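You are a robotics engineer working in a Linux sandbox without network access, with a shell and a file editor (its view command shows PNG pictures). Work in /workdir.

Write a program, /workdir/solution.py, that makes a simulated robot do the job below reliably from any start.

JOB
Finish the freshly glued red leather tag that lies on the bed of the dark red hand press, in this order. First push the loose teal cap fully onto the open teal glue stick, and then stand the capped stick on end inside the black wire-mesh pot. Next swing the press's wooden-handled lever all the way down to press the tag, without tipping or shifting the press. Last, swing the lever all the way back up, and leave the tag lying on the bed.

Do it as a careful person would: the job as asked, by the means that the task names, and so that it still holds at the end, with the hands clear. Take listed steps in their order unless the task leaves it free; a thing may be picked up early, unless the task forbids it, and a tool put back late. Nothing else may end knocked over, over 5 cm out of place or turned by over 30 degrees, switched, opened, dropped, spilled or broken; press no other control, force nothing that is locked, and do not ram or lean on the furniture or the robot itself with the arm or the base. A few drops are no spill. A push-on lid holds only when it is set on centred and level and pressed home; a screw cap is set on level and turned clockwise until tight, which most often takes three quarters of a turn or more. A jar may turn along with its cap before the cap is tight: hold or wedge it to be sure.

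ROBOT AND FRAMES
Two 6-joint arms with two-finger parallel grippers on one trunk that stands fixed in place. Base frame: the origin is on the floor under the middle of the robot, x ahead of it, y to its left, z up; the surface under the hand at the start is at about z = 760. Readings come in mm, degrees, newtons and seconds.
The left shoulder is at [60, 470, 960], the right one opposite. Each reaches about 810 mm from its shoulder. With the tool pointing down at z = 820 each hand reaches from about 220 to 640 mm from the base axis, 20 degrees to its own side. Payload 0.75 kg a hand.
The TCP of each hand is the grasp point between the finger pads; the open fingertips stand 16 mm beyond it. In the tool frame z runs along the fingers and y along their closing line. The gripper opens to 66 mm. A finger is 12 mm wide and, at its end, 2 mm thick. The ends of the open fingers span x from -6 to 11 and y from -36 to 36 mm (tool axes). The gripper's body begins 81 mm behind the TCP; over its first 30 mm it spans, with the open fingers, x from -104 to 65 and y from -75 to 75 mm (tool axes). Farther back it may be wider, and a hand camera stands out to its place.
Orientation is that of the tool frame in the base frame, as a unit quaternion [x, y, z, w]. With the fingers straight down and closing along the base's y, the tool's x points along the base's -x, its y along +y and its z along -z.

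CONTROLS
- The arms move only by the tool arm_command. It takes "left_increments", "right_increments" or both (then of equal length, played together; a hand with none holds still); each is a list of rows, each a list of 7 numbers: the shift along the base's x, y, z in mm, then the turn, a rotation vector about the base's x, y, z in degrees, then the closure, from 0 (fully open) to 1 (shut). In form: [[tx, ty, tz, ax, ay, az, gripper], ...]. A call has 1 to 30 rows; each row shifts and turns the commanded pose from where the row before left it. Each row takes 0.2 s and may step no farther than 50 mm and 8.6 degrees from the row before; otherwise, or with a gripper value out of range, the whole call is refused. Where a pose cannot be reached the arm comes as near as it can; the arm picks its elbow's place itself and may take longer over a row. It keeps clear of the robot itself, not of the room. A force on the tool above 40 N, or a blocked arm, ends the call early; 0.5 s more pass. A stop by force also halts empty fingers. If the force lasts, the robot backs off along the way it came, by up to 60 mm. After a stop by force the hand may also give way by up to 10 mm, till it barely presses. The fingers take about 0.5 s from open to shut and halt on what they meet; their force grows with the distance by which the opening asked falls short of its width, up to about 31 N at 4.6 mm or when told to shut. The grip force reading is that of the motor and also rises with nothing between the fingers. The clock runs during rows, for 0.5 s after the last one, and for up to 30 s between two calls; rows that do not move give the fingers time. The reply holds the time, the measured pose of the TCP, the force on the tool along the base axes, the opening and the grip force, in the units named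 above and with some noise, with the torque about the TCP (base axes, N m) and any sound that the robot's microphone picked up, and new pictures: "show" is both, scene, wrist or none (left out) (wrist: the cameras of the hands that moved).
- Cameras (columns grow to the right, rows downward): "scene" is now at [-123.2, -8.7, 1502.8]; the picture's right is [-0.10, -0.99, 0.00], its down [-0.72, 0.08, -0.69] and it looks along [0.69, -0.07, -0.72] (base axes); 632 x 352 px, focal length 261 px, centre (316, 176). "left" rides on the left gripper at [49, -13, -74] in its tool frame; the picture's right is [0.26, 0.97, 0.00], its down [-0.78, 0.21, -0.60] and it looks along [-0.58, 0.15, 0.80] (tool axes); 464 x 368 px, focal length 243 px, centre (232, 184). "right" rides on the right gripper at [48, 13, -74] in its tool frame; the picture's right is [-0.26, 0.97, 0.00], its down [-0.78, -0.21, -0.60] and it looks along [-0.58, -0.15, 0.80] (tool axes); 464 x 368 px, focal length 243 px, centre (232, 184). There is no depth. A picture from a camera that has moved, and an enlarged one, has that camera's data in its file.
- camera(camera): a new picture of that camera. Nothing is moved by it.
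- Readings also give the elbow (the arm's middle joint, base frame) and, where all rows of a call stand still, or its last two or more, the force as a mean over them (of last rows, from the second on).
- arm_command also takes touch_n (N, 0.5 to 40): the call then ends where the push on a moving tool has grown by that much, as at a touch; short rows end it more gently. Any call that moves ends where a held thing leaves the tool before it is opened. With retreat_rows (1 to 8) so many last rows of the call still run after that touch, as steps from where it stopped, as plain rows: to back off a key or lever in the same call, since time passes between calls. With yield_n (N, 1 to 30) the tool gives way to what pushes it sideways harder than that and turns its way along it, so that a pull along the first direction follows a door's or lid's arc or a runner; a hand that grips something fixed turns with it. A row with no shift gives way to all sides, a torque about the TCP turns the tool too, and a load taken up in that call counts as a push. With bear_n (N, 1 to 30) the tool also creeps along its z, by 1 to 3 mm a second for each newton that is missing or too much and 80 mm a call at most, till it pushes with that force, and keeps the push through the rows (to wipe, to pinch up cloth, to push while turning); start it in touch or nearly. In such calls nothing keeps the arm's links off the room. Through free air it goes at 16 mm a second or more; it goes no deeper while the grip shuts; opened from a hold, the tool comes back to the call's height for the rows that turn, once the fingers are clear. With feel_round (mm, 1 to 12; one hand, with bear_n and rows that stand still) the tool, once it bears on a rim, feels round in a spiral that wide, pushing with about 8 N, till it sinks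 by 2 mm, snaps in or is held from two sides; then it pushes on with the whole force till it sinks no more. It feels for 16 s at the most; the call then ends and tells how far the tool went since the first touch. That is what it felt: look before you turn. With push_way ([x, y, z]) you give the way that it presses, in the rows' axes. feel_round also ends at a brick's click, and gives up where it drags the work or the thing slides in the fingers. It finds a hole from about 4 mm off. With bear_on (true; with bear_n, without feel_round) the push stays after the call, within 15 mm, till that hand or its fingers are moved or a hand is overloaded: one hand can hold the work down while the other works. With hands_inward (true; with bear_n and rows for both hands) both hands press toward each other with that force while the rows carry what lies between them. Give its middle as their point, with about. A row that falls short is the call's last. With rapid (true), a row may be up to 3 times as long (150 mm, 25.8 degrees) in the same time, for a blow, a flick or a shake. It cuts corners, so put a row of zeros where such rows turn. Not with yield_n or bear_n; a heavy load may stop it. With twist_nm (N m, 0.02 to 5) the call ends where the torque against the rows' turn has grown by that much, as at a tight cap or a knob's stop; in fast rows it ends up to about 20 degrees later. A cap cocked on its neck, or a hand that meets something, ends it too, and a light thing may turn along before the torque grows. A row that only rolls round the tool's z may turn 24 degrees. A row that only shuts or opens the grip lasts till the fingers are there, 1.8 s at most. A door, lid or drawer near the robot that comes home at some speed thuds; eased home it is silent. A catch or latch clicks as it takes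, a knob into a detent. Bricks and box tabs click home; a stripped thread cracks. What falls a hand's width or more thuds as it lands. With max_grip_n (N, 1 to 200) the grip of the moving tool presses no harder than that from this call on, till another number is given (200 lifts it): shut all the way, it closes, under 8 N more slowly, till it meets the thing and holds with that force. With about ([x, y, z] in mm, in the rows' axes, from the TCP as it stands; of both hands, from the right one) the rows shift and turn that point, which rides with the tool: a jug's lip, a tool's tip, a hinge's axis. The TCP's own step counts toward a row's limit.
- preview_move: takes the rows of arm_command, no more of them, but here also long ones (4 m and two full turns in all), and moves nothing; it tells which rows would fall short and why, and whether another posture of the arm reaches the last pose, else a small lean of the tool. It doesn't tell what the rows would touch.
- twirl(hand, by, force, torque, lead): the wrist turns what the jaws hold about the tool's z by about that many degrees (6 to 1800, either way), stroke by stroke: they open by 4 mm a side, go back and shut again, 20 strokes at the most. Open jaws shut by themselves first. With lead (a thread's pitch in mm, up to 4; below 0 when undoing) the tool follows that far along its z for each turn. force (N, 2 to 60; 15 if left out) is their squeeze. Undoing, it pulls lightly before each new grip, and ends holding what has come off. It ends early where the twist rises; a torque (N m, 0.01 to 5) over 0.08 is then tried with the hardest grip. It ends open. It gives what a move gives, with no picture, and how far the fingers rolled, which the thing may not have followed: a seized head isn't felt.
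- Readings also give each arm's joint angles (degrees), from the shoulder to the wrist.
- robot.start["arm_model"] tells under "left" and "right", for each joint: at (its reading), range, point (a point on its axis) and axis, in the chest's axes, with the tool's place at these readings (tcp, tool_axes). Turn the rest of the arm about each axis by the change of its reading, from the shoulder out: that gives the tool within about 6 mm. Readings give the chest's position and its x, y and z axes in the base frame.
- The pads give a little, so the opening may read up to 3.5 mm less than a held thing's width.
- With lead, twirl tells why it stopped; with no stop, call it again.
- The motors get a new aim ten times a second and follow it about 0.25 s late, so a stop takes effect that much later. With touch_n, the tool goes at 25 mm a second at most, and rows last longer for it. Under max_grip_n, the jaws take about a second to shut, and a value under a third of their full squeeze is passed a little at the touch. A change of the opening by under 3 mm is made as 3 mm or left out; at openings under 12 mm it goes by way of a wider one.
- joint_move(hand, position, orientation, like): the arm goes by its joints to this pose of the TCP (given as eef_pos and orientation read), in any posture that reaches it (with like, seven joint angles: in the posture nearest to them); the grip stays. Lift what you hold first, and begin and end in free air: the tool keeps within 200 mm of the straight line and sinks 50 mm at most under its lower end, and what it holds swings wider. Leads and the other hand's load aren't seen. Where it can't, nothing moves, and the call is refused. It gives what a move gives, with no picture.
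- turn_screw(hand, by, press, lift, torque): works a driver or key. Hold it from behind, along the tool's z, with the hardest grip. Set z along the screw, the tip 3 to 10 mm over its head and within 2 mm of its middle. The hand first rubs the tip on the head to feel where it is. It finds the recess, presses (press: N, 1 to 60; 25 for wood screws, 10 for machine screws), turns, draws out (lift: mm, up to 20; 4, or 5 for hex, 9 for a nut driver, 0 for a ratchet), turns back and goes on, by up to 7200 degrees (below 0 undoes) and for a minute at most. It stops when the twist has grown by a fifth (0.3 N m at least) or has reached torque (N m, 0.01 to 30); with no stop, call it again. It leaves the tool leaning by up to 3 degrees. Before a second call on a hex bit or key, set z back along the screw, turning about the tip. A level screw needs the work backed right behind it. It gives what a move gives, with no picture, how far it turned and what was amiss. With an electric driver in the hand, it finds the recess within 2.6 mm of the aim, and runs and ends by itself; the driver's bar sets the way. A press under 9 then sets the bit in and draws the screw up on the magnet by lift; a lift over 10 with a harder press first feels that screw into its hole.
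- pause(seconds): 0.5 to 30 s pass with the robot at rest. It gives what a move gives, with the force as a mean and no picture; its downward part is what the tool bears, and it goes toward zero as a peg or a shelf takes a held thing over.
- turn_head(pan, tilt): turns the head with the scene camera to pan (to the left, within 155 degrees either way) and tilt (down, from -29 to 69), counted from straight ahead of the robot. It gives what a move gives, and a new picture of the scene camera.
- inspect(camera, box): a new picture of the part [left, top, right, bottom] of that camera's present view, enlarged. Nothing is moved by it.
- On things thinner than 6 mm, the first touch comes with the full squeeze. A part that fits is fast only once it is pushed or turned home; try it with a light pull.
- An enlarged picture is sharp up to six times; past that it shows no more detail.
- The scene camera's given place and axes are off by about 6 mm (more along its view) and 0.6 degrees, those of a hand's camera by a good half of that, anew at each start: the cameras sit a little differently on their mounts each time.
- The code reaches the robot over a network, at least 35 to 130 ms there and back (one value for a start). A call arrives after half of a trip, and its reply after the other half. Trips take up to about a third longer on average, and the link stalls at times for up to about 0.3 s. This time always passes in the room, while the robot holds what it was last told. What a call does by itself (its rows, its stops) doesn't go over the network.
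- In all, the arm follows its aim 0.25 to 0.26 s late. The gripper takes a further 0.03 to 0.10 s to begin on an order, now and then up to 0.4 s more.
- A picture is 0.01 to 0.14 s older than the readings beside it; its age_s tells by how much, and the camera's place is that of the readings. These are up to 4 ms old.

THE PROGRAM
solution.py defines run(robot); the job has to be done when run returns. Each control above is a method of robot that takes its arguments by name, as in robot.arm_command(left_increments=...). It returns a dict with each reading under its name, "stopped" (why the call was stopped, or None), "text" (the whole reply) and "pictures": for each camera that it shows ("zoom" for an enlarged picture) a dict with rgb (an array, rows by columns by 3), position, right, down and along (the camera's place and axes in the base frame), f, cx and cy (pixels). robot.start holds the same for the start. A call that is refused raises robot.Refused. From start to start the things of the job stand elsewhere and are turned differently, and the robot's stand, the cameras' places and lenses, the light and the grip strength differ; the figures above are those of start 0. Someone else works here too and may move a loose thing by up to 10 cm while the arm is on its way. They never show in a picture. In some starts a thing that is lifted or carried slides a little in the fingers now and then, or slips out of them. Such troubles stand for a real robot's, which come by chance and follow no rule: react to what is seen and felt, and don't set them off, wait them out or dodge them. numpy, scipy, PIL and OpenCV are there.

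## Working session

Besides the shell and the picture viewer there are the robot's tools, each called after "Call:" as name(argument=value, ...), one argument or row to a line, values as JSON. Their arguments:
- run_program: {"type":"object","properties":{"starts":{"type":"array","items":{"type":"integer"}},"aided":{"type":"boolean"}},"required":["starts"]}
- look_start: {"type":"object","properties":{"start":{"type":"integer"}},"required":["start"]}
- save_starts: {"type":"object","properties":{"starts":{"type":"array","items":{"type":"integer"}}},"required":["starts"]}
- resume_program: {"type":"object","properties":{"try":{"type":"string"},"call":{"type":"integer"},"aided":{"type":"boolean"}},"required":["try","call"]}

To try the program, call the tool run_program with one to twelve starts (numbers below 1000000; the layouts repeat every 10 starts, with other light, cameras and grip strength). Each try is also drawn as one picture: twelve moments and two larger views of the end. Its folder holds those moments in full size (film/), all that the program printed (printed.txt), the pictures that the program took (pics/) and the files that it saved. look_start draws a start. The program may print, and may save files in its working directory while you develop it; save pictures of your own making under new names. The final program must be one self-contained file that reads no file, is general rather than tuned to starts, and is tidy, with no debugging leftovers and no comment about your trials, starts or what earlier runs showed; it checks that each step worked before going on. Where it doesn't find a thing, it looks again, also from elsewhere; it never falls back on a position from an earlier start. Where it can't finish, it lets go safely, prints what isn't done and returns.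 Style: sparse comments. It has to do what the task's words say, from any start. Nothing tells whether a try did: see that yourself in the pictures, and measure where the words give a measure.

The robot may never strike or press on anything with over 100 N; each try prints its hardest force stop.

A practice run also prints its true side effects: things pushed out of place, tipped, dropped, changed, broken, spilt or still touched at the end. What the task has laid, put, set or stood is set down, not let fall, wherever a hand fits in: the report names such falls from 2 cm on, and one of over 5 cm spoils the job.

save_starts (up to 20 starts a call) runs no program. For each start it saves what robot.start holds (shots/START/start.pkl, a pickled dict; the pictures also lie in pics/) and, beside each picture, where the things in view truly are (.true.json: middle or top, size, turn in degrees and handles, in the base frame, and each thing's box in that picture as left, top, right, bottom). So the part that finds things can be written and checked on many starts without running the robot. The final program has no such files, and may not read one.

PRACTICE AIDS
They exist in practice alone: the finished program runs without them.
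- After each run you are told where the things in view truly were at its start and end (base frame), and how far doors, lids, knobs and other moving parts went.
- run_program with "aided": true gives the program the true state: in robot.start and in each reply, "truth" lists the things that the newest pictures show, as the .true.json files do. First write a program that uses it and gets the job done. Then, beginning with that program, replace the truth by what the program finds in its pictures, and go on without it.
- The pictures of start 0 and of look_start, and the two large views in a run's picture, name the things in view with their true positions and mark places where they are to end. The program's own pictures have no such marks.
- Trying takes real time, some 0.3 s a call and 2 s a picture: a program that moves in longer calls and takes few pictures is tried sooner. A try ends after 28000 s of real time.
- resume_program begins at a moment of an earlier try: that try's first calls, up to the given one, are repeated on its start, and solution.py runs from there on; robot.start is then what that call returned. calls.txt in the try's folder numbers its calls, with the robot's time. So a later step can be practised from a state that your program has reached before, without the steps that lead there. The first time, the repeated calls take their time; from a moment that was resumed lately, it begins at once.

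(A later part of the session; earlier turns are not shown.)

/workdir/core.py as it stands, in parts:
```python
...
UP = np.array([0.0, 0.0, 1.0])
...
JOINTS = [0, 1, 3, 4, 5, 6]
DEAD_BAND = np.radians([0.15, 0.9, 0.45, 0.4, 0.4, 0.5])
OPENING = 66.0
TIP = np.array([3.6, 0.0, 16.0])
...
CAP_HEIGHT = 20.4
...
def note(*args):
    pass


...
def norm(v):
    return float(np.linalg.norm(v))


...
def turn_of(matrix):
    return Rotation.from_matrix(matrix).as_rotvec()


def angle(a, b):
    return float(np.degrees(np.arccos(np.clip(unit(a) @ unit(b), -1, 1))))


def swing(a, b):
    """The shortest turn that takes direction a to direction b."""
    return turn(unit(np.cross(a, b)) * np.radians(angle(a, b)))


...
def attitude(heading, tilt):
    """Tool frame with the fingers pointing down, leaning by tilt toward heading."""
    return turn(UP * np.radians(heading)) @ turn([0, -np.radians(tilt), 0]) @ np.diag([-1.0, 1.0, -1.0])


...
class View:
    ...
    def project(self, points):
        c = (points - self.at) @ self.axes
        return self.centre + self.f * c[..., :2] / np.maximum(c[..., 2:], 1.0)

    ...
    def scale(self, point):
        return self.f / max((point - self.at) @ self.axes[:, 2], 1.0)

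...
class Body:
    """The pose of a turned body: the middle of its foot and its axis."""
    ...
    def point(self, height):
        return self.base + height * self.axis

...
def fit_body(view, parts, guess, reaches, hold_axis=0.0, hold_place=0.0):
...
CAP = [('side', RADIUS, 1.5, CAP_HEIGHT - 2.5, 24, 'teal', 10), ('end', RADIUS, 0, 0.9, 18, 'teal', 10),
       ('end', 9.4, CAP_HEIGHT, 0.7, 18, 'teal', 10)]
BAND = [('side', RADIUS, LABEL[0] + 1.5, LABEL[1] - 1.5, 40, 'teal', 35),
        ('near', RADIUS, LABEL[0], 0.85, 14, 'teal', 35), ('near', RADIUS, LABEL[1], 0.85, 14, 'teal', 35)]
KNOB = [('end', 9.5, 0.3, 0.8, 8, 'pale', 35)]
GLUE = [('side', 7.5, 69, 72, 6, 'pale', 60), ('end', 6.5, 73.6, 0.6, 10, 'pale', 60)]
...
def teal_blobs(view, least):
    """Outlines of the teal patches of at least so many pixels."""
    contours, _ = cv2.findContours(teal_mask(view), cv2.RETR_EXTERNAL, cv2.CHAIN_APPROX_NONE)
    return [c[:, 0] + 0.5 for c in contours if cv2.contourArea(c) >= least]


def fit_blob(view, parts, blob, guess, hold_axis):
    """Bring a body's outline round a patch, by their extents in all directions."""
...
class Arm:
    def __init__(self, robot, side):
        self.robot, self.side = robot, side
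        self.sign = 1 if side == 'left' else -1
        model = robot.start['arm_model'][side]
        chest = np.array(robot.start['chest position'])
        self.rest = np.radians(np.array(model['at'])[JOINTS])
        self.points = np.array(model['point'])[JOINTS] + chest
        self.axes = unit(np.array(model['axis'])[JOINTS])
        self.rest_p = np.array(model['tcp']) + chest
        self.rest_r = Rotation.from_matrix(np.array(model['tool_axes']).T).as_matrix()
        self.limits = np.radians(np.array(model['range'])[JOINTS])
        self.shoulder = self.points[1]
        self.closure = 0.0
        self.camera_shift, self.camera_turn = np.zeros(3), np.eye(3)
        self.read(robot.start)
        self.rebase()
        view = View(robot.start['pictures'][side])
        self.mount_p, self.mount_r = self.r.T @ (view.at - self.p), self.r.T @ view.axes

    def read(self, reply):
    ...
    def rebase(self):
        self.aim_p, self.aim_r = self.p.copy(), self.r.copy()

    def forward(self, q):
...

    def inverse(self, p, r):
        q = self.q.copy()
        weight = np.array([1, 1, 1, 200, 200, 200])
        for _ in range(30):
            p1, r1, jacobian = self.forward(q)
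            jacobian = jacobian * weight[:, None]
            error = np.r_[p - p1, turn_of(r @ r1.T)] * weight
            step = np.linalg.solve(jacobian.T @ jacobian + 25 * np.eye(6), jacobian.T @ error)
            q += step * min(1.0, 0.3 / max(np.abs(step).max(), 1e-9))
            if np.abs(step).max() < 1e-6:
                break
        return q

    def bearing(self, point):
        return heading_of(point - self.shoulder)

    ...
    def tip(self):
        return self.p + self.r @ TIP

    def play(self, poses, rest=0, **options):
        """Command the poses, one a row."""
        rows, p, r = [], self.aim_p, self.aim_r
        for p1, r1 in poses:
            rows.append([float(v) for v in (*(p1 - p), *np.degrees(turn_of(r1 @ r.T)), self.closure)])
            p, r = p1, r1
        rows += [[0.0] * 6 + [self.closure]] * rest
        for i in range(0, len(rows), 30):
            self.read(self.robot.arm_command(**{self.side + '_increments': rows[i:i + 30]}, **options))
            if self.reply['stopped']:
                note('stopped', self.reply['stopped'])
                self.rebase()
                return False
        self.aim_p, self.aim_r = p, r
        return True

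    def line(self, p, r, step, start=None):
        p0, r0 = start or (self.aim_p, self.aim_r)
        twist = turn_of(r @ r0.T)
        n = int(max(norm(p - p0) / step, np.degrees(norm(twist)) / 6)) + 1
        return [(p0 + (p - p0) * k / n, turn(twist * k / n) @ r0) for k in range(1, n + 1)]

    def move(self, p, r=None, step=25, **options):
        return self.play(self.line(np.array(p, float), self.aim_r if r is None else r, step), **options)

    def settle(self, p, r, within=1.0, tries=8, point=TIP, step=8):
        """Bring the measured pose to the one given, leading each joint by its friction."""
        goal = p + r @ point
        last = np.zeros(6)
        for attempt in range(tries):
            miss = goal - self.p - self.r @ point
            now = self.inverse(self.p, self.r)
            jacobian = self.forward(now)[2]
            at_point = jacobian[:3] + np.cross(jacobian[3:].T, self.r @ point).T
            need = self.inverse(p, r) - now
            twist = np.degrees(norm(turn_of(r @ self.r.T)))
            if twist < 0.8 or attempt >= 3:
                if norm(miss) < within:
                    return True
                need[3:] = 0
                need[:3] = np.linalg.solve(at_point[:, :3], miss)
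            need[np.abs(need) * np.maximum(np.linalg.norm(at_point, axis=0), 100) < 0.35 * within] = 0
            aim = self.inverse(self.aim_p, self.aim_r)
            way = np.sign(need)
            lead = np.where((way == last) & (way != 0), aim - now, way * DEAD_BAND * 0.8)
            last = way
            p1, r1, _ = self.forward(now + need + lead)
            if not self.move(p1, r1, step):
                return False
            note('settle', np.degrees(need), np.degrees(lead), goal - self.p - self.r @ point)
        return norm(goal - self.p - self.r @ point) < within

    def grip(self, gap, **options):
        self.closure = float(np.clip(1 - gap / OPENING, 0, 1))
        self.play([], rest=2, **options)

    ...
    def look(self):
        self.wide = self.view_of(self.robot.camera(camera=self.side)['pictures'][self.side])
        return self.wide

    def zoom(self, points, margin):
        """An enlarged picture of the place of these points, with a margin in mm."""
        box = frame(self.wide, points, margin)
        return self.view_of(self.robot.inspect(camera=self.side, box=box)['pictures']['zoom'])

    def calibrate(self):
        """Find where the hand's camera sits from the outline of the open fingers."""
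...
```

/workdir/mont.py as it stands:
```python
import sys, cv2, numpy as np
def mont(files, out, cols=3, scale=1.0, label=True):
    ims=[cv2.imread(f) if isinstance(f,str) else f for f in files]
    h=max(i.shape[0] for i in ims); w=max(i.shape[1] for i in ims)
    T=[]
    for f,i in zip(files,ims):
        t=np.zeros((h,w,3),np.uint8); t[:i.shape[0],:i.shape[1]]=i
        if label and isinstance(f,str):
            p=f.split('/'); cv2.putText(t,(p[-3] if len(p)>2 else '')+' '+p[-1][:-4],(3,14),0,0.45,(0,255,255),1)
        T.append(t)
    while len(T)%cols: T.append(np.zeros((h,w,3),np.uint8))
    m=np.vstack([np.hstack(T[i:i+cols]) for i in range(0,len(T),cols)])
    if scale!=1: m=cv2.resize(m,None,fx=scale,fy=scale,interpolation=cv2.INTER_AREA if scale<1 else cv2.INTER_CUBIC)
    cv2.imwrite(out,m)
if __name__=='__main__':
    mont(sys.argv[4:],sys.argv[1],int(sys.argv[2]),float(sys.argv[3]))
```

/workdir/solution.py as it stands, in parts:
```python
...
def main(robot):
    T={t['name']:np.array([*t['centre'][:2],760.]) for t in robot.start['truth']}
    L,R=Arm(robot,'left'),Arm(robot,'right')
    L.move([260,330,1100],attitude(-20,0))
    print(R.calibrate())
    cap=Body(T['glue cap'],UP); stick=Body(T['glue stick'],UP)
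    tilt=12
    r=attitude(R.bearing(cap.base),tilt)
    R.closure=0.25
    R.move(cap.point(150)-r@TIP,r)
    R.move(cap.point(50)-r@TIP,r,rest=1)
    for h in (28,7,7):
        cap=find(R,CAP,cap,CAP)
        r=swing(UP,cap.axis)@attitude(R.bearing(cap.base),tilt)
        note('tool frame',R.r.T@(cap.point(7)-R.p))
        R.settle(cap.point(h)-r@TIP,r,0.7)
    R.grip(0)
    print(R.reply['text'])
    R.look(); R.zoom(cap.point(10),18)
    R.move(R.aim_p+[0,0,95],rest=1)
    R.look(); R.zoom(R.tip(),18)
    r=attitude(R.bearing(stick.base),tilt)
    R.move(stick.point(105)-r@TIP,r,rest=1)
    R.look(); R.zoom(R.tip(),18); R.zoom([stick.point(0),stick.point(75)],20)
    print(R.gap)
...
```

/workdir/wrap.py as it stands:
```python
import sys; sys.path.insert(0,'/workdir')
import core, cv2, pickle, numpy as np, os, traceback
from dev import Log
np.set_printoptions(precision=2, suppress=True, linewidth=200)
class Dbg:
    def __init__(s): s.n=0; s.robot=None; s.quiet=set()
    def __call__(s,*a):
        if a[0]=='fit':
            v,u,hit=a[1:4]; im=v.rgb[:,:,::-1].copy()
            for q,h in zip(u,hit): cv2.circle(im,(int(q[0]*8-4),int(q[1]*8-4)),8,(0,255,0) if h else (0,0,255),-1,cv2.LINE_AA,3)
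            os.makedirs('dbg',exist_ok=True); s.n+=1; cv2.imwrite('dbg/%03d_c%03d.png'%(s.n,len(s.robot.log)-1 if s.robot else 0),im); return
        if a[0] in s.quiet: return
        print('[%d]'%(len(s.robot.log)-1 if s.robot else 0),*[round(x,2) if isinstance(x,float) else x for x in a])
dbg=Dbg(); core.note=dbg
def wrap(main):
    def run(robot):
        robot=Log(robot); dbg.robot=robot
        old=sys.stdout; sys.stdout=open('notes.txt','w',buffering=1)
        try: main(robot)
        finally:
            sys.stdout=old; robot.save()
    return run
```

View /workdir/v/a.png

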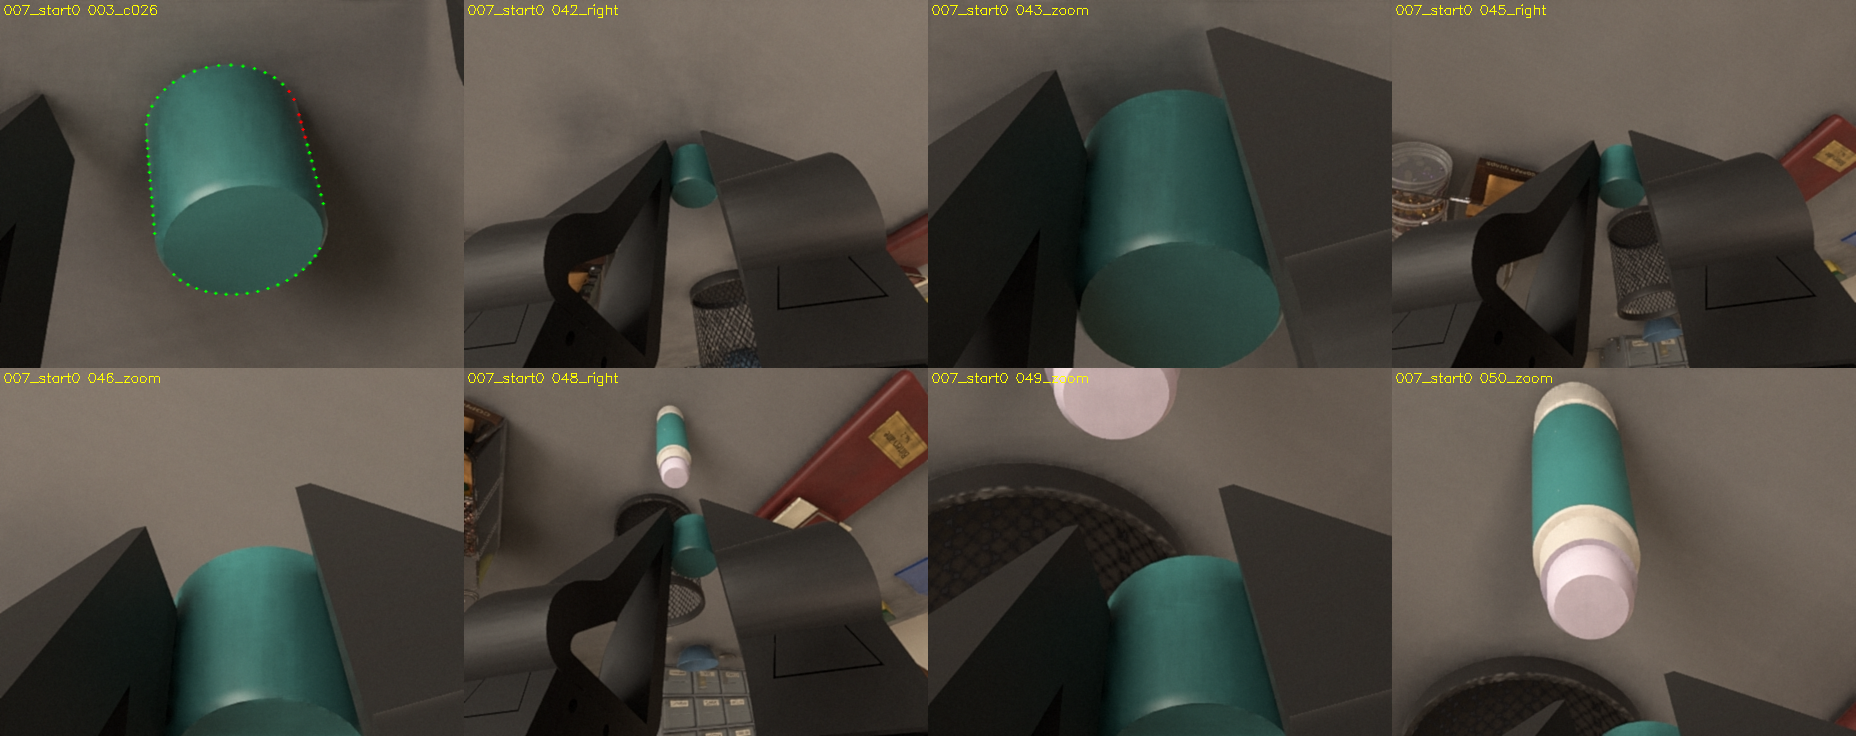

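```bash
cd /workdir; python3 - <<'EOF'
s=open('core.py').read()
a=s.index("    def play(self"); b=s.index("    def line(self")
s=s[:a]+'''    def play(self, poses, rest=0, **options):
        """Command the poses, one a row, and learn where the joints rest against their command."""
        before = self.inverse(self.p, self.r)
        rows, p, r = [], self.aim_p, self.aim_r
        trail, aim = before + self.bias, before
        for p1, r1 in poses:
            rows.append([float(v) for v in (*(p1 - p), *np.degrees(turn_of(r1 @ r.T)), self.closure)])
            p, r = p1, r1
            aim = self.inverse(p, r, aim)
            trail = np.clip(trail, aim - DEAD_BAND, aim + DEAD_BAND)
        rows += [[0.0] * 6 + [self.closure]] * rest
        for i in range(0, len(rows), 30):
            self.read(self.robot.arm_command(**{self.side + '_increments': rows[i:i + 30]}, **options))
            if self.reply['stopped']:
                note('stopped', self.reply['stopped'])
                self.rebase()
                return False
        self.aim_p, self.aim_r = p, r
        if poses:
            self.bias = trail - self.inverse(self.p, self.r)
        return True

'''+s[b:]
a=s.index("    def settle(self"); b=s.index("    def grip(self")
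s=s[:a]+'''    def steer(self, p, r, step=8, **options):
        """Move so that the joints, which trail by their friction, come to rest at this pose."""
        now = self.inverse(self.p, self.r)
        return self.shift_joints(now, self.inverse(p, r) - now, step, **options)

    def shift_joints(self, now, need, step=8, **options):
        p1, r1, _ = self.forward(now + need + self.bias + np.sign(need) * DEAD_BAND)
        return self.move(p1, r1, step, **options)

    def settle(self, p, r, within=1.0, tries=8, point=TIP, step=8):
        """Bring a point of the tool to its place at this pose, by the arm's readings."""
        goal = p + r @ point
        for attempt in range(tries):
            miss = goal - self.p - self.r @ point
            now = self.inverse(self.p, self.r)
            jacobian = self.forward(now)[2]
            at_point = jacobian[:3] + np.cross(jacobian[3:].T, self.r @ point).T
            need = self.inverse(p, r) - now
            if np.degrees(norm(turn_of(r @ self.r.T))) < 0.8 or attempt >= 3:
                if norm(miss) < within:
                    return True
                need[3:] = 0
                need[:3] = np.linalg.solve(at_point[:, :3], miss)
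            need[np.abs(need) * np.maximum(np.linalg.norm(at_point, axis=0), 100) < 0.35 * within] = 0
            if not self.shift_joints(now, need, step):
                return False
            note('settle', np.degrees(need), np.degrees(self.inverse(self.p, self.r) - now), np.degrees(self.bias), goal - self.p - self.r @ point)
        return norm(goal - self.p - self.r @ point) < within

'''+s[b:]
s=s.replace("""    def inverse(self, p, r):
        q = self.q.copy()""","""    def inverse(self, p, r, near=None):
        q = np.array(self.q if near is None else near)""")
s=s.replace("""        self.closure = 0.0
""","""        self.closure = 0.0
        self.bias = np.zeros(6)
""")
open('core.py','w').write(s)
EOF
python3 - <<'EOF'
s=open('/workdir/solution.py').read()
s=s.replace("print(R.reply['text'])","print(R.gap, R.reply['right_grasp_force'])").replace("R.zoom(R.tip(),18)","R.zoom(R.tip()+[0,0,4],18)")
open('/workdir/solution.py','w').write(s)
EOF
```

```text
(no output)
```

Call:
run_program(
  starts=[0],
  aided=true,
)

```text
start 0: the program ran to its end; ended at 36 s after 44 calls; force stops 0; side effects: glue stick/cap is still touched; picture: runs/008_start0/film.png
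truly, at the start (base frame, mm): glue stick middle [470.0, -64.0, 797.0], turned 147.0 degrees; tool pot middle [571.0, -29.0, 809.0], turned 40.0 degrees; press lever middle [491.0, 100.0, 902.0], turned to -48.0 degrees (shut -48.0, open 1.0); glue cap middle [430.0, -150.0, 770.0], turned -90.0 degrees; red leather blank middle [498.0, 100.0, 791.0], turned -90.0 degrees; embossing press middle [467.0, 100.0, 792.0], turned -90.0 degrees; torn envelope middle [547.0, -190.0, 782.0], turned -90.0 degrees
truly, at the end (base frame, mm): glue stick middle [470.0, -64.0, 797.0], turned 147.0 degrees; tool pot middle [571.0, -29.0, 809.0], turned 40.0 degrees; press lever middle [491.0, 100.0, 902.0], turned to -48.0 degrees (shut -48.0, open 1.0); glue cap middle [465.0, -65.0, 870.0], turned -85.0 degrees; torn envelope middle [547.0, -190.0, 782.0], turned -90.0 degrees; red leather blank middle [498.0, 100.0, 791.0], turned -90.0 degrees; embossing press middle [467.0, 100.0, 792.0], turned -90.0 degrees; leaf charm packet middle [625.0, -189.0, 768.0], turned -90.0 degrees; seed bead bag middle [634.0, -188.0, 788.0], turned -90.0 degrees; bead organiser middle [601.0, -300.0, 787.0], turned -90.0 degrees; gold star snap box middle [557.0, -355.0, 773.0], turned -91.0 degrees; bronze flower snap box middle [633.0, -355.0, 773.0], turned -90.0 degrees; organiser lid middle [751.0, -301.0, 854.0], turned to 144.1 degrees (shut 0.0, open 144.0); pewter flower snap box middle [604.0, -412.0, 773.0], turned -90.0 degrees; microfibre cloth middle [387.0, 483.0, 763.0], its own corners [[265.0, 609.0, 763.0], [260.0, 370.0, 764.0], [502.0, 363.0, 763.0], [506.0, 601.0, 763.0]], 100% lying open; gilding wax lid middle [600.0, 330.0, 778.0], turned -90.0 degrees
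truly, parts that move: press lever turns from -48 (shut) to 1 (open) degrees: -48 at the start, -48 to -48 on the way, -48 at the end; teal setter grip slides from 0 (shut) to 40 (open) mm: -0 at the start, -0 to -0 on the way, -0 at the end; organiser lid turns from 0 (shut) to 144 (open) degrees: 144.1 at the start, 144.1 to 144.1 on the way, 144.1 at the end
```

```bash
cd /workdir; D=$(ls -d runs/*_start0 | tail -1); grep -v -E "^(left|chest|head)" $D/notes.txt; python3 mont.py v/a.png 4 1 $(ls $D/pics/*.png | tail -6 | grep zoom)
```

```text
[2] mount [ 1.99  4.31 -4.83 -0.27 -0.1   0.34] 0.94
True
[6] found [ 426.98 -157.49  759.22] [2.28 2.66] 0.95
[6] tool frame [18.99 -5.79 65.09]
[7] settle [ 0.22  4.62 -1.9  -2.48  0.93  2.27] [ 0.12  4.28 -1.21 -3.06  0.54  2.68] [ 0.72  0.58 -1.53 -1.54  0.17  1.76] [0.22 3.27 0.23]
[8] settle [ 0.28  0.21 -0.42  0.    0.    0.  ] [ 0.32  0.32 -0.75  0.2   0.24  0.03] [ 0.68  0.47 -1.21 -1.74 -0.07  1.72] [-0.19 -1.29 -0.47]
[9] settle [-0.1  -0.03  0.16  0.    0.    0.  ] [-0.12  0.09  0.05  0.29  0.03 -0.31] [ 0.71  0.35 -1.1  -2.03 -0.1   2.04] [ 0.18 -0.6   0.53]
[10] settle [-0.07 -0.11  0.09  0.    0.    0.  ] [-0.04 -0.02  0.35 -0.02 -0.07 -0.09] [ 0.67  0.25 -1.36 -2.01 -0.03  2.12] [1.53 1.05 2.02]
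[11] settle [ 0.   -0.12 -0.22  0.    0.    0.  ] [-0.03 -0.01 -0.27  0.03  0.02  0.06] [ 0.7   0.14 -1.31 -2.04 -0.04  2.07] [ 0.08 -0.    0.73]
[12] settle [ 0.   -0.11  0.04  0.    0.    0.  ] [ 0.03 -0.07  0.12 -0.17 -0.02  0.25] [ 0.68  0.1  -1.39 -1.87 -0.03  1.82] [0.37 0.52 0.73]
[13] settle [ 0.   -0.05 -0.07  0.    0.    0.  ] [-0.06  0.03 -0.45  0.11  0.27 -0.13] [ 0.73  0.02 -1.01 -1.98 -0.3   1.95] [-1.25 -0.62 -0.97]
[14] settle [0.04 0.   0.2  0.   0.   0.  ] [ 0.32 -0.1   0.99 -0.38 -0.8   0.47] [ 0.45  0.12 -1.81 -1.61  0.51  1.48] [2.53 0.35 2.43]
[16] found [ 429.1  -156.77  759.11] [1.7  2.71] 0.93
[16] tool frame [ 3.29 -2.99 35.4 ]
[17] settle [-0.39  3.36 -1.95  0.    0.    0.  ] [-0.45  2.92 -2.15  0.26  0.21 -0.37] [ 0.51  0.56 -1.62 -1.86  0.3   1.85] [-1.11 -1.14 -4.27]
[18] settle [ 0.1  -0.42  2.03 -0.47 -2.99  0.25] [ 0.04  0.07  1.5  -0.42 -2.57  0.21] [ 0.58  0.07 -1.08 -1.91 -0.13  1.88] [-0.68  0.03  1.95]
[19] settle [ 0.05 -0.36  0.25  0.    0.    0.  ] [ 0.15 -0.21  0.64 -0.13 -0.28  0.14] [ 0.48 -0.09 -1.47 -1.78  0.15  1.74] [2.04 1.07 2.95]
[20] settle [-0.06 -0.24 -0.2   0.    0.    0.  ] [-0.07 -0.14 -0.7  -0.    0.47  0.02] [ 0.49 -0.2  -0.98 -1.78 -0.32  1.72] [-1.14 -0.79 -1.14]
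[21] settle [0.   0.04 0.18 0.   0.   0.  ] [-0.06 -0.1   0.6   0.07 -0.39 -0.21] [ 0.55 -0.06 -1.4  -1.85  0.07  1.93] [0.49 1.02 0.55]
[22] settle [ 0.05  0.   -0.16  0.    0.    0.  ] [ 0.02  0.01  0.05 -0.02 -0.06  0.14] [ 0.59 -0.07 -1.6  -1.83  0.14  1.79] [0.69 1.02 0.85]
[23] settle [ 0.04  0.   -0.16  0.    0.    0.  ] [ 0.16 -0.01 -0.43 -0.12 -0.02  0.24] [ 0.46 -0.06 -1.33 -1.71  0.15  1.55] [-1.02 -1.86 -1.24]
[24] settle [-0.09  0.    0.29  0.    0.    0.  ] [-0.13 -0.03  0.57  0.2   0.02 -0.52] [ 0.51 -0.03 -1.61 -1.91  0.13  2.07] [1.62 1.24 1.15]
[26] found [ 429.83 -155.55  758.74] [1.85 2.63] 0.85
[26] tool frame [-0.2  -0.23 16.12]
[27] settle [-0.03  0.32 -0.69  0.    0.    0.  ] [-0.14  0.12 -0.97  0.15  0.13 -0.12] [ 0.61  0.16 -1.32 -2.06  0.    2.19] [-1.99 -0.99 -2.9 ]
[28] settle [0.06 0.23 0.2  0.   0.   0.  ] [ 0.04 -0.07  0.32  0.05 -0.14  0.01] [ 0.64  0.47 -1.45 -2.11  0.14  2.18] [-0.56 -0.38 -2.1 ]
[29] settle [ 0.    0.26 -0.03  0.    0.    0.  ] [ 0.06  0.36 -0.22 -0.13  0.03  0.3 ] [ 0.57  0.37 -1.25 -1.97  0.12  1.88] [-0.64 -0.74 -0.11]
[30] settle [ 0.   -0.08  0.18  0.    0.    0.  ] [ 0.03  0.02  0.74 -0.21 -0.47  0.04] [ 0.54  0.27 -1.82 -1.77  0.59  1.84] [1.9  1.75 3.19]
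[31] settle [ 0.   -0.25 -0.24  0.    0.    0.  ] [-0.02  0.03 -0.82  0.06  0.53 -0.08] [ 0.57 -0.01 -1.24 -1.83  0.06  1.92] [-0.95 -0.61 -0.01]
[32] settle [ 0.   -0.12  0.21  0.    0.    0.  ] [ 0.   -0.02  0.21 -0.17 -0.14  0.12] [ 0.56 -0.1  -1.23 -1.66  0.2   1.8 ] [-0.56  0.22  0.69]
[33] settle [ 0.06 -0.14  0.11  0.    0.    0.  ] [ 0.04 -0.1   0.29  0.1   0.03  0.13] [ 0.58 -0.15 -1.41 -1.76  0.17  1.67] [1.2  0.94 1.19]
[34] settle [ 0.   -0.03 -0.2   0.    0.    0.  ] [ 0.07 -0.05 -0.42 -0.01  0.11 -0.18] [ 0.51 -0.13 -1.19 -1.76  0.06  1.86] [-0.49 -1.31 -1.11]
19.0 31.1
19.0
```

View /workdir/v/a.png

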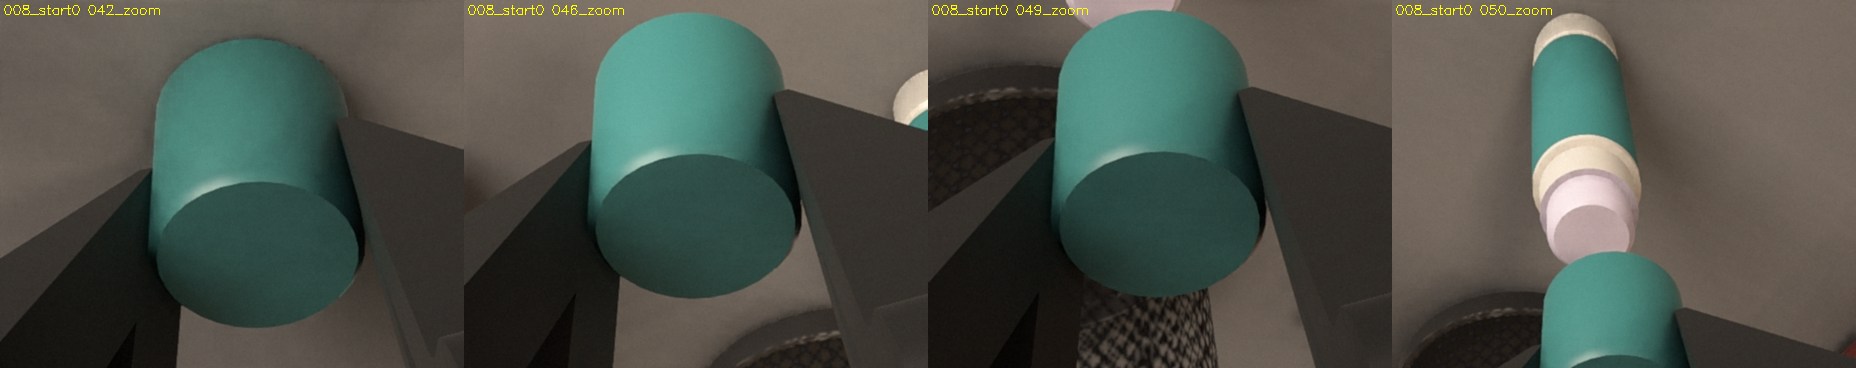

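```bash
cd /workdir; cp solution.py t_grasp.py; cat > solution.py <<'EOF'
import sys; sys.path.insert(0,'/workdir')
from wrap import *
from core import *
def main(robot):
    L,R=Arm(robot,'left'),Arm(robot,'right')
    p=np.array([440,-100,880.]); r=attitude(R.bearing(p),12)
    R.move(p,r)
    q0=R.inverse(R.aim_p,R.aim_r); m0=R.inverse(R.p,R.r); p0=R.p
    def rep(tag): print(tag,np.degrees(R.inverse(R.aim_p,R.aim_r)-q0)[[0,1,2,4]],np.degrees(R.inverse(R.p,R.r)-m0),R.p-p0,np.array(R.reply['right_wrist_force']))
    for i in range(5): R.play([],rest=1); rep('zero')
    for i in range(2): R.read(robot.pause(seconds=.7)); rep('pause')
    q=q0.copy()
    for j,steps in ((2,[.15]*8+[-.15]*12),(1,[.3]*4+[-.3]*9)):
        for s in steps:
            q[j]+=np.radians(s); R.move(*R.forward(q)[:2]); rep('q%d'%j)
run=wrap(main)
EOF
```

```text
(no output)
```

Call:
run_program(
  starts=[1],
)

```text
start 1: the program ran to its end; ended at 35 s after 41 calls; force stops 0; side effects: none; picture: runs/009_start1/film.png
truly, at the start (base frame, mm): glue stick middle [336.0, -11.0, 797.0], turned -54.0 degrees; tool pot middle [524.0, -69.0, 809.0], turned -160.0 degrees; press lever middle [491.0, 100.0, 902.0], turned to -48.0 degrees (shut -48.0, open 1.0); red leather blank middle [498.0, 100.0, 791.0], turned -90.0 degrees; embossing press middle [467.0, 100.0, 792.0], turned -90.0 degrees; glue cap middle [430.0, -150.0, 770.0], turned -90.0 degrees
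truly, at the end (base frame, mm): glue stick middle [336.0, -11.0, 797.0], turned -54.0 degrees; tool pot middle [591.0, -102.0, 809.0], turned -159.0 degrees; press lever middle [491.0, 100.0, 902.0], turned to -48.0 degrees (shut -48.0, open 1.0); glue cap middle [430.0, -150.0, 770.0], turned -90.0 degrees; torn envelope middle [547.0, -190.0, 782.0], turned -90.0 degrees; red leather blank middle [498.0, 100.0, 791.0], turned -90.0 degrees; embossing press middle [467.0, 100.0, 792.0], turned -90.0 degrees; leaf charm packet middle [625.0, -189.0, 768.0], turned -90.0 degrees; seed bead bag middle [634.0, -188.0, 788.0], turned -90.0 degrees; bead organiser middle [601.0, -300.0, 787.0], turned -90.0 degrees; gold star snap box middle [557.0, -355.0, 773.0], turned -91.0 degrees; red eyelet setter middle [724.0, -192.0, 842.0], turned -90.0 degrees; teal eyelet setter middle [743.0, -227.0, 858.0], turned 99.0 degrees; red setter grip middle [760.0, -191.0, 868.0], slid to -0.0 (shut 0.0, open 40.0); bronze flower snap box middle [633.0, -355.0, 773.0], turned -90.0 degrees; yellow eyelet setter middle [715.0, -338.0, 840.0], turned -90.0 degrees
truly, parts that move: press lever turns from -48 (shut) to 1 (open) degrees: -48 at the start, -48 to -48 on the way, -48 at the end; red setter grip slides from 0 (shut) to 40 (open) mm: -0 at the start, -0 to -0 on the way, -0 at the end
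```

```bash
cd /workdir; D=$(ls -d runs/*_start1 | tail -1); cat $D/notes.txt
```

```text
zero [-0.  0. -0.  0.] [-0.08  0.09 -0.14  0.1  -0.11 -0.17] [1.  0.4 0. ] [-13.4 -12.1   0.7]
zero [-0.  0. -0.  0.] [-0.08  0.13 -0.22  0.1  -0.07 -0.17] [1.2 0.5 0.1] [-13.1 -10.7   1.6]
zero [-0.  0. -0.  0.] [-0.07  0.11 -0.19  0.05 -0.18 -0.13] [1.4 0.7 0.2] [-11.3 -10.1   0. ]
zero [ 0.  0. -0.  0.] [-0.07  0.13 -0.25  0.05 -0.14 -0.13] [1.5 0.8 0.3] [-10.9  -9.3   1.3]
zero [ 0.  0. -0.  0.] [-0.05  0.15 -0.3   0.04 -0.11 -0.11] [1.5 1.  0.4] [-10.2  -9.8   0.6]
pause [ 0.  0. -0.  0.] [-0.04  0.13 -0.27 -0.02 -0.23  0.03] [1.8 1.1 0.5] [-9.9 -7.8  1. ]
pause [-0.  0. -0.  0.] [-0.05  0.17 -0.34 -0.02 -0.2   0.02] [2.  1.2 0.5] [-8.8 -7.1  1.2]
q2 [-0.   -0.    0.15 -0.  ] [-0.05  0.2  -0.42 -0.01 -0.15 -0.08] [2.1 1.4 0.6] [-5.4 -4.8  1.8]
q2 [-0.  -0.   0.3 -0. ] [-0.07  0.17 -0.33  0.06 -0.37 -0.03] [2.3 1.6 0.5] [0.1 0.1 2.7]
q2 [-0.   -0.    0.45 -0.  ] [-0.08  0.21 -0.18  0.07 -0.54 -0.05] [ 2.2  1.4 -0.5] [6.  6.5 4.7]
q2 [-0.  -0.   0.6 -0. ] [-0.07  0.26 -0.17  0.26 -0.53 -0.24] [ 1.7  1.7 -1. ] [0.2 1.5 3.3]
q2 [-0.   -0.    0.75 -0.  ] [-0.13  0.23 -0.09  0.27 -0.59 -0.31] [ 1.9  1.2 -1.2] [-1.4 -1.5  2.9]
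q2 [-0.  -0.   0.9 -0. ] [-0.08  0.2   0.12  0.06 -0.58 -0.16] [ 1.2  0.3 -2.1] [4.9 3.5 4. ]
q2 [ 0.   -0.    1.05 -0.  ] [-0.1   0.24  0.54  0.09 -0.68 -0.19] [-0.2 -1.1 -4.7] [4.  3.2 3.1]
q2 [-0.  -0.   1.2 -0. ] [-0.12  0.23  0.61  0.31 -0.56 -0.27] [-1.1 -1.3 -5.1] [5.3 5.8 3.3]
q2 [-0.   -0.    1.05 -0.  ] [-0.12  0.22  0.67  0.31 -0.61 -0.27] [-1.2 -1.4 -5.3] [0.5 0.7 0.9]
q2 [-0.  -0.   0.9 -0. ] [-0.08  0.23  0.67  0.27 -0.36 -0.21] [-2.  -1.8 -5.5] [-6.5 -4.9 -0.5]
q2 [-0.   -0.    0.75 -0.  ] [-0.09  0.21  0.68  0.28 -0.36 -0.22] [-2.  -1.9 -5.4] [-10.7  -9.   -0.6]
q2 [-0.  -0.   0.6 -0. ] [-0.08  0.26  0.56  0.15 -0.25 -0.16] [-1.6 -2.  -5.3] [-9.2 -9.7 -0.6]
q2 [-0.   -0.    0.45 -0.  ] [-0.04  0.28  0.2  -0.01 -0.22 -0.04] [-0.2 -0.8 -3.5] [-11.8 -12.5  -2.4]
q2 [-0.  -0.   0.3 -0. ] [-0.04  0.28  0.    0.07 -0.18 -0.12] [ 0.3  0.  -2.4] [-13.3 -12.6  -2.2]
q2 [-0.   -0.    0.15 -0.  ] [-0.03  0.28 -0.03 -0.11 -0.22 -0.03] [ 0.8 -0.1 -2.3] [-10.3 -10.1  -0.1]
q2 [-0. -0.  0. -0.] [-0.04  0.37 -0.23  0.02 -0.15 -0.09] [ 1.1  0.6 -2. ] [-10.6  -8.2   0.6]
q2 [-0.   -0.   -0.15 -0.  ] [-0.03  0.35 -0.38  0.04 -0.23 -0.09] [ 1.8  1.5 -0.9] [-13.1 -11.7  -0.7]
q2 [-0.  -0.  -0.3 -0. ] [-0.03  0.33 -0.86  0.01 -0.09 -0.08] [3.4 2.9 1.8] [-13.5 -13.4  -2.2]
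q2 [-0.   -0.   -0.45 -0.  ] [-0.01  0.42 -1.45  0.    0.42 -0.05] [4.2 3.9 4. ] [-13.9 -13.5  -1.5]
q2 [-0.  -0.  -0.6 -0. ] [-0.06  0.31 -1.24 -0.08 -0.28 -0.22] [5.7 4.3 4.2] [ 0.9 -0.8  3. ]
q1 [-0.   0.3 -0.6 -0. ] [-0.05  0.41 -1.3  -0.06 -0.2  -0.06] [5.5 4.4 3.6] [-6.8 -6.9  1.8]
q1 [-0.   0.6 -0.6 -0. ] [-0.05  0.59 -1.37  0.03 -0.47 -0.15] [6.1 5.3 2.5] [2.3 2.6 5.9]
q1 [-0.   0.9 -0.6 -0. ] [-0.04  1.01 -1.31  0.03 -0.32 -0.2 ] [ 5.   4.4 -1.8] [-7.3 -5.9  1.7]
q1 [ 0.   1.2 -0.6 -0. ] [-0.07  1.08 -1.14  0.04 -0.56 -0.24] [ 5.   4.1 -3.2] [4.2 3.8 6.8]
q1 [-0.   0.9 -0.6 -0. ] [-0.08  1.06 -1.05  0.09 -0.51 -0.28] [ 4.6  3.7 -3.5] [-6.2 -6.   1. ]
q1 [-0.   0.6 -0.6 -0. ] [-0.04  1.05 -1.03  0.01 -0.39 -0.2 ] [ 4.1  3.4 -3.7] [-4.  -4.4  0.3]
q1 [-0.   0.3 -0.6 -0. ] [-0.05  1.07 -1.07  0.04 -0.26 -0.11] [ 3.9  3.3 -3.7] [-3.  -2.3  0.3]
q1 [-0.  -0.  -0.6 -0. ] [-0.02  1.1  -1.14  0.12 -0.37 -0.12] [ 4.1  4.1 -3.5] [ 2.1  2.5 -0.5]
q1 [ 0.  -0.3 -0.6 -0. ] [-0.03  1.02 -0.99  0.15 -0.7  -0.15] [ 4.4  4.4 -3.4] [ 9.8 10.1  0.5]
q1 [-0.  -0.6 -0.6 -0. ] [-0.06  1.05 -1.08  0.25 -0.43 -0.22] [ 4.   4.1 -3.4] [ 0.9  0.9 -4.2]
q1 [-0.  -0.9 -0.6 -0. ] [-0.03  1.03 -1.08  0.   -0.32 -0.19] [ 4.1  3.5 -3.3] [ 8.9  7.9 -3.4]
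q1 [-0.  -1.2 -0.6 -0. ] [-0.04  1.   -1.03  0.12 -0.38 -0.14] [ 3.9  3.7 -3.2] [ 7.4  7.1 -6.7]
q1 [-0.  -1.5 -0.6 -0. ] [-0.05  0.68 -1.01  0.1  -0.44 -0.14] [ 4.4  4.  -0.3] [ 7.8  7.  -4.4]
```

```bash
cd /workdir
python3 - <<'EOF'
s=open('core.py').read()
s=s.replace("now + need + self.bias + np.sign(need) * DEAD_BAND)","now + need + self.bias + np.sign(need) * np.minimum(DEAD_BAND, 0.6 * DEAD_BAND + 0.5 * np.abs(need)))")
s=s.replace("[0.15, 0.9, 0.45, 0.4, 0.4, 0.5]","[0.12, 1.0, 0.35, 0.3, 0.3, 0.4]")
s=s.replace("BAND = [('side'","CROWN = [('near', 9.35, CAP_HEIGHT, 0.9, 18, 'shade', 10)]\nBAND = [('side'")
open('core.py','w').write(s)
EOF
cat > solution.py <<'EOF'
import sys; sys.path.insert(0,'/workdir')
from wrap import *
from core import *
dbg.quiet={'settle'}
def find(arm, parts, guess, fine, hold=0.3):
    v=arm.look(); mid=guess.point(parts[0][6]); u=v.project(mid)
    blob=min(teal_blobs(v,(8*v.scale(mid))**2),key=lambda b:norm(b.mean(0)-u))
    b=fit_blob(v,parts,blob,guess,hold)
    z=arm.zoom([b.point(0),b.point(parts[0][6]*2)],16)
    b=fit_body(z,fine,b,(14,6,3,2),0.02)
    note('found',b.base,np.degrees(b.axis[:2]),b.score); return b
def tool(arm,b): return Body(arm.r.T@(b.base-arm.p),arm.r.T@b.axis)
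def world(arm,b): return Body(arm.r@b.base+arm.p,arm.r@b.axis)
def main(robot):
    T={t['name']:np.array([*t['centre'][:2],760.]) for t in robot.start['truth']}
    L,R=Arm(robot,'left'),Arm(robot,'right')
    L.move([260,330,1100],attitude(-20,0))
    print(R.calibrate())
    cap=Body(T['glue cap'],UP); stick=Body(T['glue stick'],UP)
    tilt=12
    r=attitude(R.bearing(cap.base),tilt)
    R.closure=0.25
    R.move(cap.point(150)-r@TIP,r)
    R.move(cap.point(50)-r@TIP,r,rest=1)
    for h in (26,6):
        cap=find(R,CAP,cap,CAP+CROWN)
        r=swing(UP,cap.axis)@attitude(R.bearing(cap.base),tilt)
        R.settle(cap.point(h)-r@TIP,r,1.0,5)
    cap=find(R,CAP,cap,CAP+CROWN); held=tool(R,cap); note('before',held.base,held.axis)
    R.grip(0)
    print(R.gap, R.reply['right_grasp_force'])
    R.move(R.aim_p+[0,0,105],rest=1)
    def incap(held):
        c=world(R,held); z=R.zoom(c.point(10),18); c=fit_body(z,CAP+CROWN,c,(25,10,4,2),0.02); held=tool(R,c); note('held',held.base,held.axis*57.3,c.score); return held
    R.look(); held=incap(held)
    r=attitude(R.bearing(stick.base),tilt)
    R.move(stick.point(100)-r@held.base,r,rest=1)
    stick=find(R,BAND,stick,BAND+KNOB+GLUE); held=incap(held)
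    def see(stick):
        R.look(); z=R.zoom([stick.point(0),stick.point(100)],12); s=fit_body(z,BAND+KNOB,stick,(8,4,2),0.02)
        c=fit_body(z,CAP+CROWN,world(R,held),(8,4,2),0.02)
        d=c.base-s.base; h=d@s.axis; c0=world(R,held); d0=c0.base-s.base
        tr={t['name']:t for t in robot.log[-1][2]['truth']}
        note('rel h',h,'off',d-h*s.axis,'off0',d0-(d0@s.axis)*s.axis,'ang',angle(s.axis,c.axis),s.score,c.score,'stick',s.base,np.degrees(s.axis[:2]),'F',R.force,[(tr[k]['centre'],tr[k]['tilt']) for k in ('glue stick','glue cap') if k in tr])
        return s
    for h in (84,78,78,75,72,69,66,63,60,57):
        r=swing(R.r@held.axis,stick.axis)@R.r if h>76 else R.r
        R.settle(stick.point(h)-r@held.base,r,0.7,6 if h>74 else 2,held.base)
        stick=see(stick)
    for i in range(5):
        R.move(R.aim_p-3*stick.axis); stick=see(stick)
    print(R.reply['text'])
run=wrap(main)
EOF
```

```text
(no output)
```

Call:
run_program(
  starts=[0],
  aided=true,
)

```text
start 0: the program ran to its end; ended at 49 s after 87 calls; force stops 0; side effects: glue stick/cap is still touched; picture: runs/010_start0/film.png
truly, at the start (base frame, mm): glue stick middle [470.0, -64.0, 797.0], turned 147.0 degrees; tool pot middle [571.0, -29.0, 809.0], turned 40.0 degrees; press lever middle [491.0, 100.0, 902.0], turned to -48.0 degrees (shut -48.0, open 1.0); glue cap middle [430.0, -150.0, 770.0], turned -90.0 degrees; red leather blank middle [498.0, 100.0, 791.0], turned -90.0 degrees; embossing press middle [467.0, 100.0, 792.0], turned -90.0 degrees; torn envelope middle [547.0, -190.0, 782.0], turned -90.0 degrees
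truly, at the end (base frame, mm): glue stick middle [474.0, -59.0, 797.0], turned 149.0 degrees; tool pot middle [571.0, -29.0, 809.0], turned 40.0 degrees; press lever middle [491.0, 100.0, 902.0], turned to -48.0 degrees (shut -48.0, open 1.0); glue cap middle [475.0, -58.0, 829.0], turned -82.0 degrees; torn envelope middle [547.0, -190.0, 782.0], turned -90.0 degrees; red leather blank middle [498.0, 100.0, 791.0], turned -90.0 degrees; embossing press middle [467.0, 100.0, 792.0], turned -90.0 degrees; leaf charm packet middle [625.0, -189.0, 768.0], turned -90.0 degrees; seed bead bag middle [634.0, -188.0, 788.0], turned -90.0 degrees; bead organiser middle [601.0, -300.0, 787.0], turned -90.0 degrees; gold star snap box middle [557.0, -355.0, 773.0], turned -91.0 degrees; teal eyelet setter middle [743.0, -227.0, 858.0], turned 99.0 degrees; yellow eyelet setter middle [715.0, -338.0, 840.0], turned -90.0 degrees; organiser lid middle [751.0, -301.0, 854.0], turned to 144.1 degrees (shut 0.0, open 144.0); microfibre cloth middle [387.0, 483.0, 763.0], its own corners [[265.0, 609.0, 763.0], [260.0, 370.0, 764.0], [502.0, 363.0, 763.0], [506.0, 601.0, 763.0]], 100% lying open; gilding wax lid middle [600.0, 330.0, 778.0], turned -90.0 degrees
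truly, parts that move: press lever turns from -48 (shut) to 1 (open) degrees: -48 at the start, -48 to -48 on the way, -48 at the end; teal setter grip slides from 0 (shut) to 40 (open) mm: -0 at the start, -0 to -0 on the way, -0 at the end; organiser lid turns from 0 (shut) to 144 (open) degrees: 144.1 at the start, 144.1 to 144.1 on the way, 144.1 at the end
```

```bash
cd /workdir; D=$(ls -d runs/*_start0 | tail -1); grep -v -E "^(left|chest|head)" $D/notes.txt; python3 mont.py v/a.png 4 1 $(ls $D/pics/*zoom.png | tail -15 | sed -n '1p;3p;5p;6p;7p;8p;10p;15p')
```

```text
[2] mount [ 2.    4.32 -4.84 -0.27 -0.1   0.35] 0.94
True
[6] found [ 427.35 -157.58  758.83] [3.25 3.22] 0.96
[11] found [ 429.29 -156.63  759.03] [3.02 3.44] 0.97
[16] found [ 429.85 -155.69  758.59] [3.06 3.33] 0.91
[16] before [ 2.78 -0.53 22.48] [-0.2  -0.01 -0.98]
18.7 31.3
[20] held [ 2.56  0.13 22.33] [-11.52  -0.4  -56.13] 0.79
[23] found [467.42 -76.1  757.97] [1.78 2.85] 0.77
[24] held [ 2.61  0.12 22.23] [-11.5   -0.39 -56.13] 0.74
[32] rel h 80.92 off [-3.51 -1.14  0.15] off0 [-3.59 -1.23  0.15] ang 0.3 0.84 0.81 stick [469.07 -75.06 758.14] [1.43 2.92] F [17.  16.9 -0.2] [([470.0, -64.0, 797.0], 0), ([467.0, -65.0, 851.0], 1)]
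[40] rel h 77.31 off [-0.95 -0.35  0.04] off0 [-1.07 -0.43  0.05] ang 0.43 0.84 0.78 stick [469.39 -74.92 758.05] [1.44 2.94] F [ 8.2  7.4 -1.8] [([470.0, -64.0, 797.0], 0), ([469.0, -64.0, 847.0], 1)]
[43] rel h 77.91 off [-0.47 -0.05  0.01] off0 [-0.57 -0.12  0.02] ang 0.27 0.84 0.79 stick [469.14 -74.56 758.55] [1.44 2.94] F [-16.6 -16.5  -1.9] [([470.0, -64.0, 797.0], 0), ([470.0, -64.0, 848.0], 1)]
[48] rel h 75.16 off [-0.92  0.69 -0.01] off0 [-1.02  0.61 -0.01] ang 0.49 0.84 0.79 stick [469.8  -74.65 758.49] [1.36 2.94] F [-8.9 -9.4  2.3] [([470.0, -64.0, 797.0], 0), ([469.0, -63.0, 845.0], 1)]
[52] rel h 74.67 off [-0.03  1.17 -0.06] off0 [-0.13  1.06 -0.05] ang 0.22 0.84 0.82 stick [469.31 -74.67 758.4 ] [1.47 2.97] F [-9.6 -9.1  0.9] [([470.0, -64.0, 797.0], 0), ([470.0, -63.0, 844.0], 1)]
[56] rel h 68.9 off [-1.32 -0.75  0.07] off0 [-1.51 -0.9   0.08] ang 0.92 0.84 0.82 stick [469.44 -74.57 758.15] [1.37 2.97] F [2.  3.1 4.4] [([470.0, -64.0, 797.0], 0), ([469.0, -65.0, 838.0], 0)]
[60] rel h 66.58 off [-1.35 -0.82  0.09] off0 [-1.47 -0.97  0.1 ] ang 0.49 0.87 0.78 stick [469.52 -74.21 758.79] [1.68 3.63] F [-13.1 -12.4   0.9] [([470.0, -64.0, 797.0], 1), ([469.0, -64.0, 836.0], 0)]
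[64] rel h 66.35 off [-1.21 -0.71  0.12] off0 [-1.4  -0.86  0.14] ang 1.6 0.87 0.79 stick [469.93 -74.05 758.85] [2.97 4.58] F [-16.7 -17.3   3.5] [([471.0, -63.0, 797.0], 2), ([471.0, -63.0, 836.0], 1)]
[68] rel h 59.47 off [-0.28 -0.13  0.02] off0 [-0.52 -0.3   0.04] ang 0.1 0.87 0.82 stick [470.34 -73.6  758.35] [2.17 3.9 ] F [9.2 8.6 8. ] [([471.0, -63.0, 797.0], 1), ([471.0, -63.0, 829.0], 0)]
[72] rel h 59.42 off [-0.29 -0.13  0.02] off0 [-0.38 -0.2   0.02] ang 1.11 0.87 0.77 stick [470.81 -73.16 758.49] [1.65 3.67] F [-6.9 -8.7  7.5] [([471.0, -63.0, 797.0], 1), ([471.0, -63.0, 829.0], 1)]
[75] rel h 59.49 off [-0.35 -0.14  0.02] off0 [-0.41 -0.21  0.02] ang 1.08 0.87 0.76 stick [472.07 -71.81 758.37] [1.48 3.44] F [-0.6 -0.4  8.3] [([472.0, -62.0, 797.0], 0), ([472.0, -62.0, 829.0], 0)]
[78] rel h 59.56 off [-0.41 -0.23  0.03] off0 [-0.24 -0.03  0.01] ang 1.0 0.88 0.82 stick [472.16 -70.93 758.23] [1.93 4.  ] F [10.   7.7 11.8] [([473.0, -61.0, 797.0], 1), ([473.0, -60.0, 829.0], 1)]
[81] rel h 59.7 off [-0.51 -0.23  0.04] off0 [-0.22  0.05  0.01] ang 1.03 0.88 0.79 stick [472.71 -70.79 758.18] [2.29 4.31] F [ 7.7  6.7 13.4] [([473.0, -60.0, 797.0], 2), ([474.0, -59.0, 829.0], 1)]
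[84] rel h 59.63 off [-0.46 -0.23  0.04] off0 [-0.05  0.22 -0.02] ang 1.03 0.88 0.81 stick [473.14 -70.33 758.26] [2.75 4.75] F [11.2 10.1 15.6] [([474.0, -60.0, 797.0], 2), ([475.0, -58.0, 829.0], 2)]
[87] rel h 59.63 off [-0.56 -0.17  0.04] off0 [ 0.03  0.24 -0.02] ang 1.14 0.88 0.78 stick [473.47 -69.76 758.42] [2.82 4.78] F [ 4.4  2.3 14.6] [([474.0, -59.0, 797.0], 2), ([475.0, -58.0, 829.0], 2)]
clock: 48.4
right_eef_pos: [475.9, -65.3, 839.3]
right_orientation: [-0.378, 0.922, 0.018, 0.076]
right_wrist_force: [4.4, 2.3, 14.6]
right_moment: [-0.18, 0.32, -0.04]
right_finger_gap: 18.6
right_grasp_force: 31.0
right_joint angles: [44.7, 47.5, 0.0, 58.4, -1.6, 65.4, 0.7]
right_elbow: [246.0, -285.9, 1119.0]
right joints allow a turn about the tool's z of: [170.0, -170.0]
```

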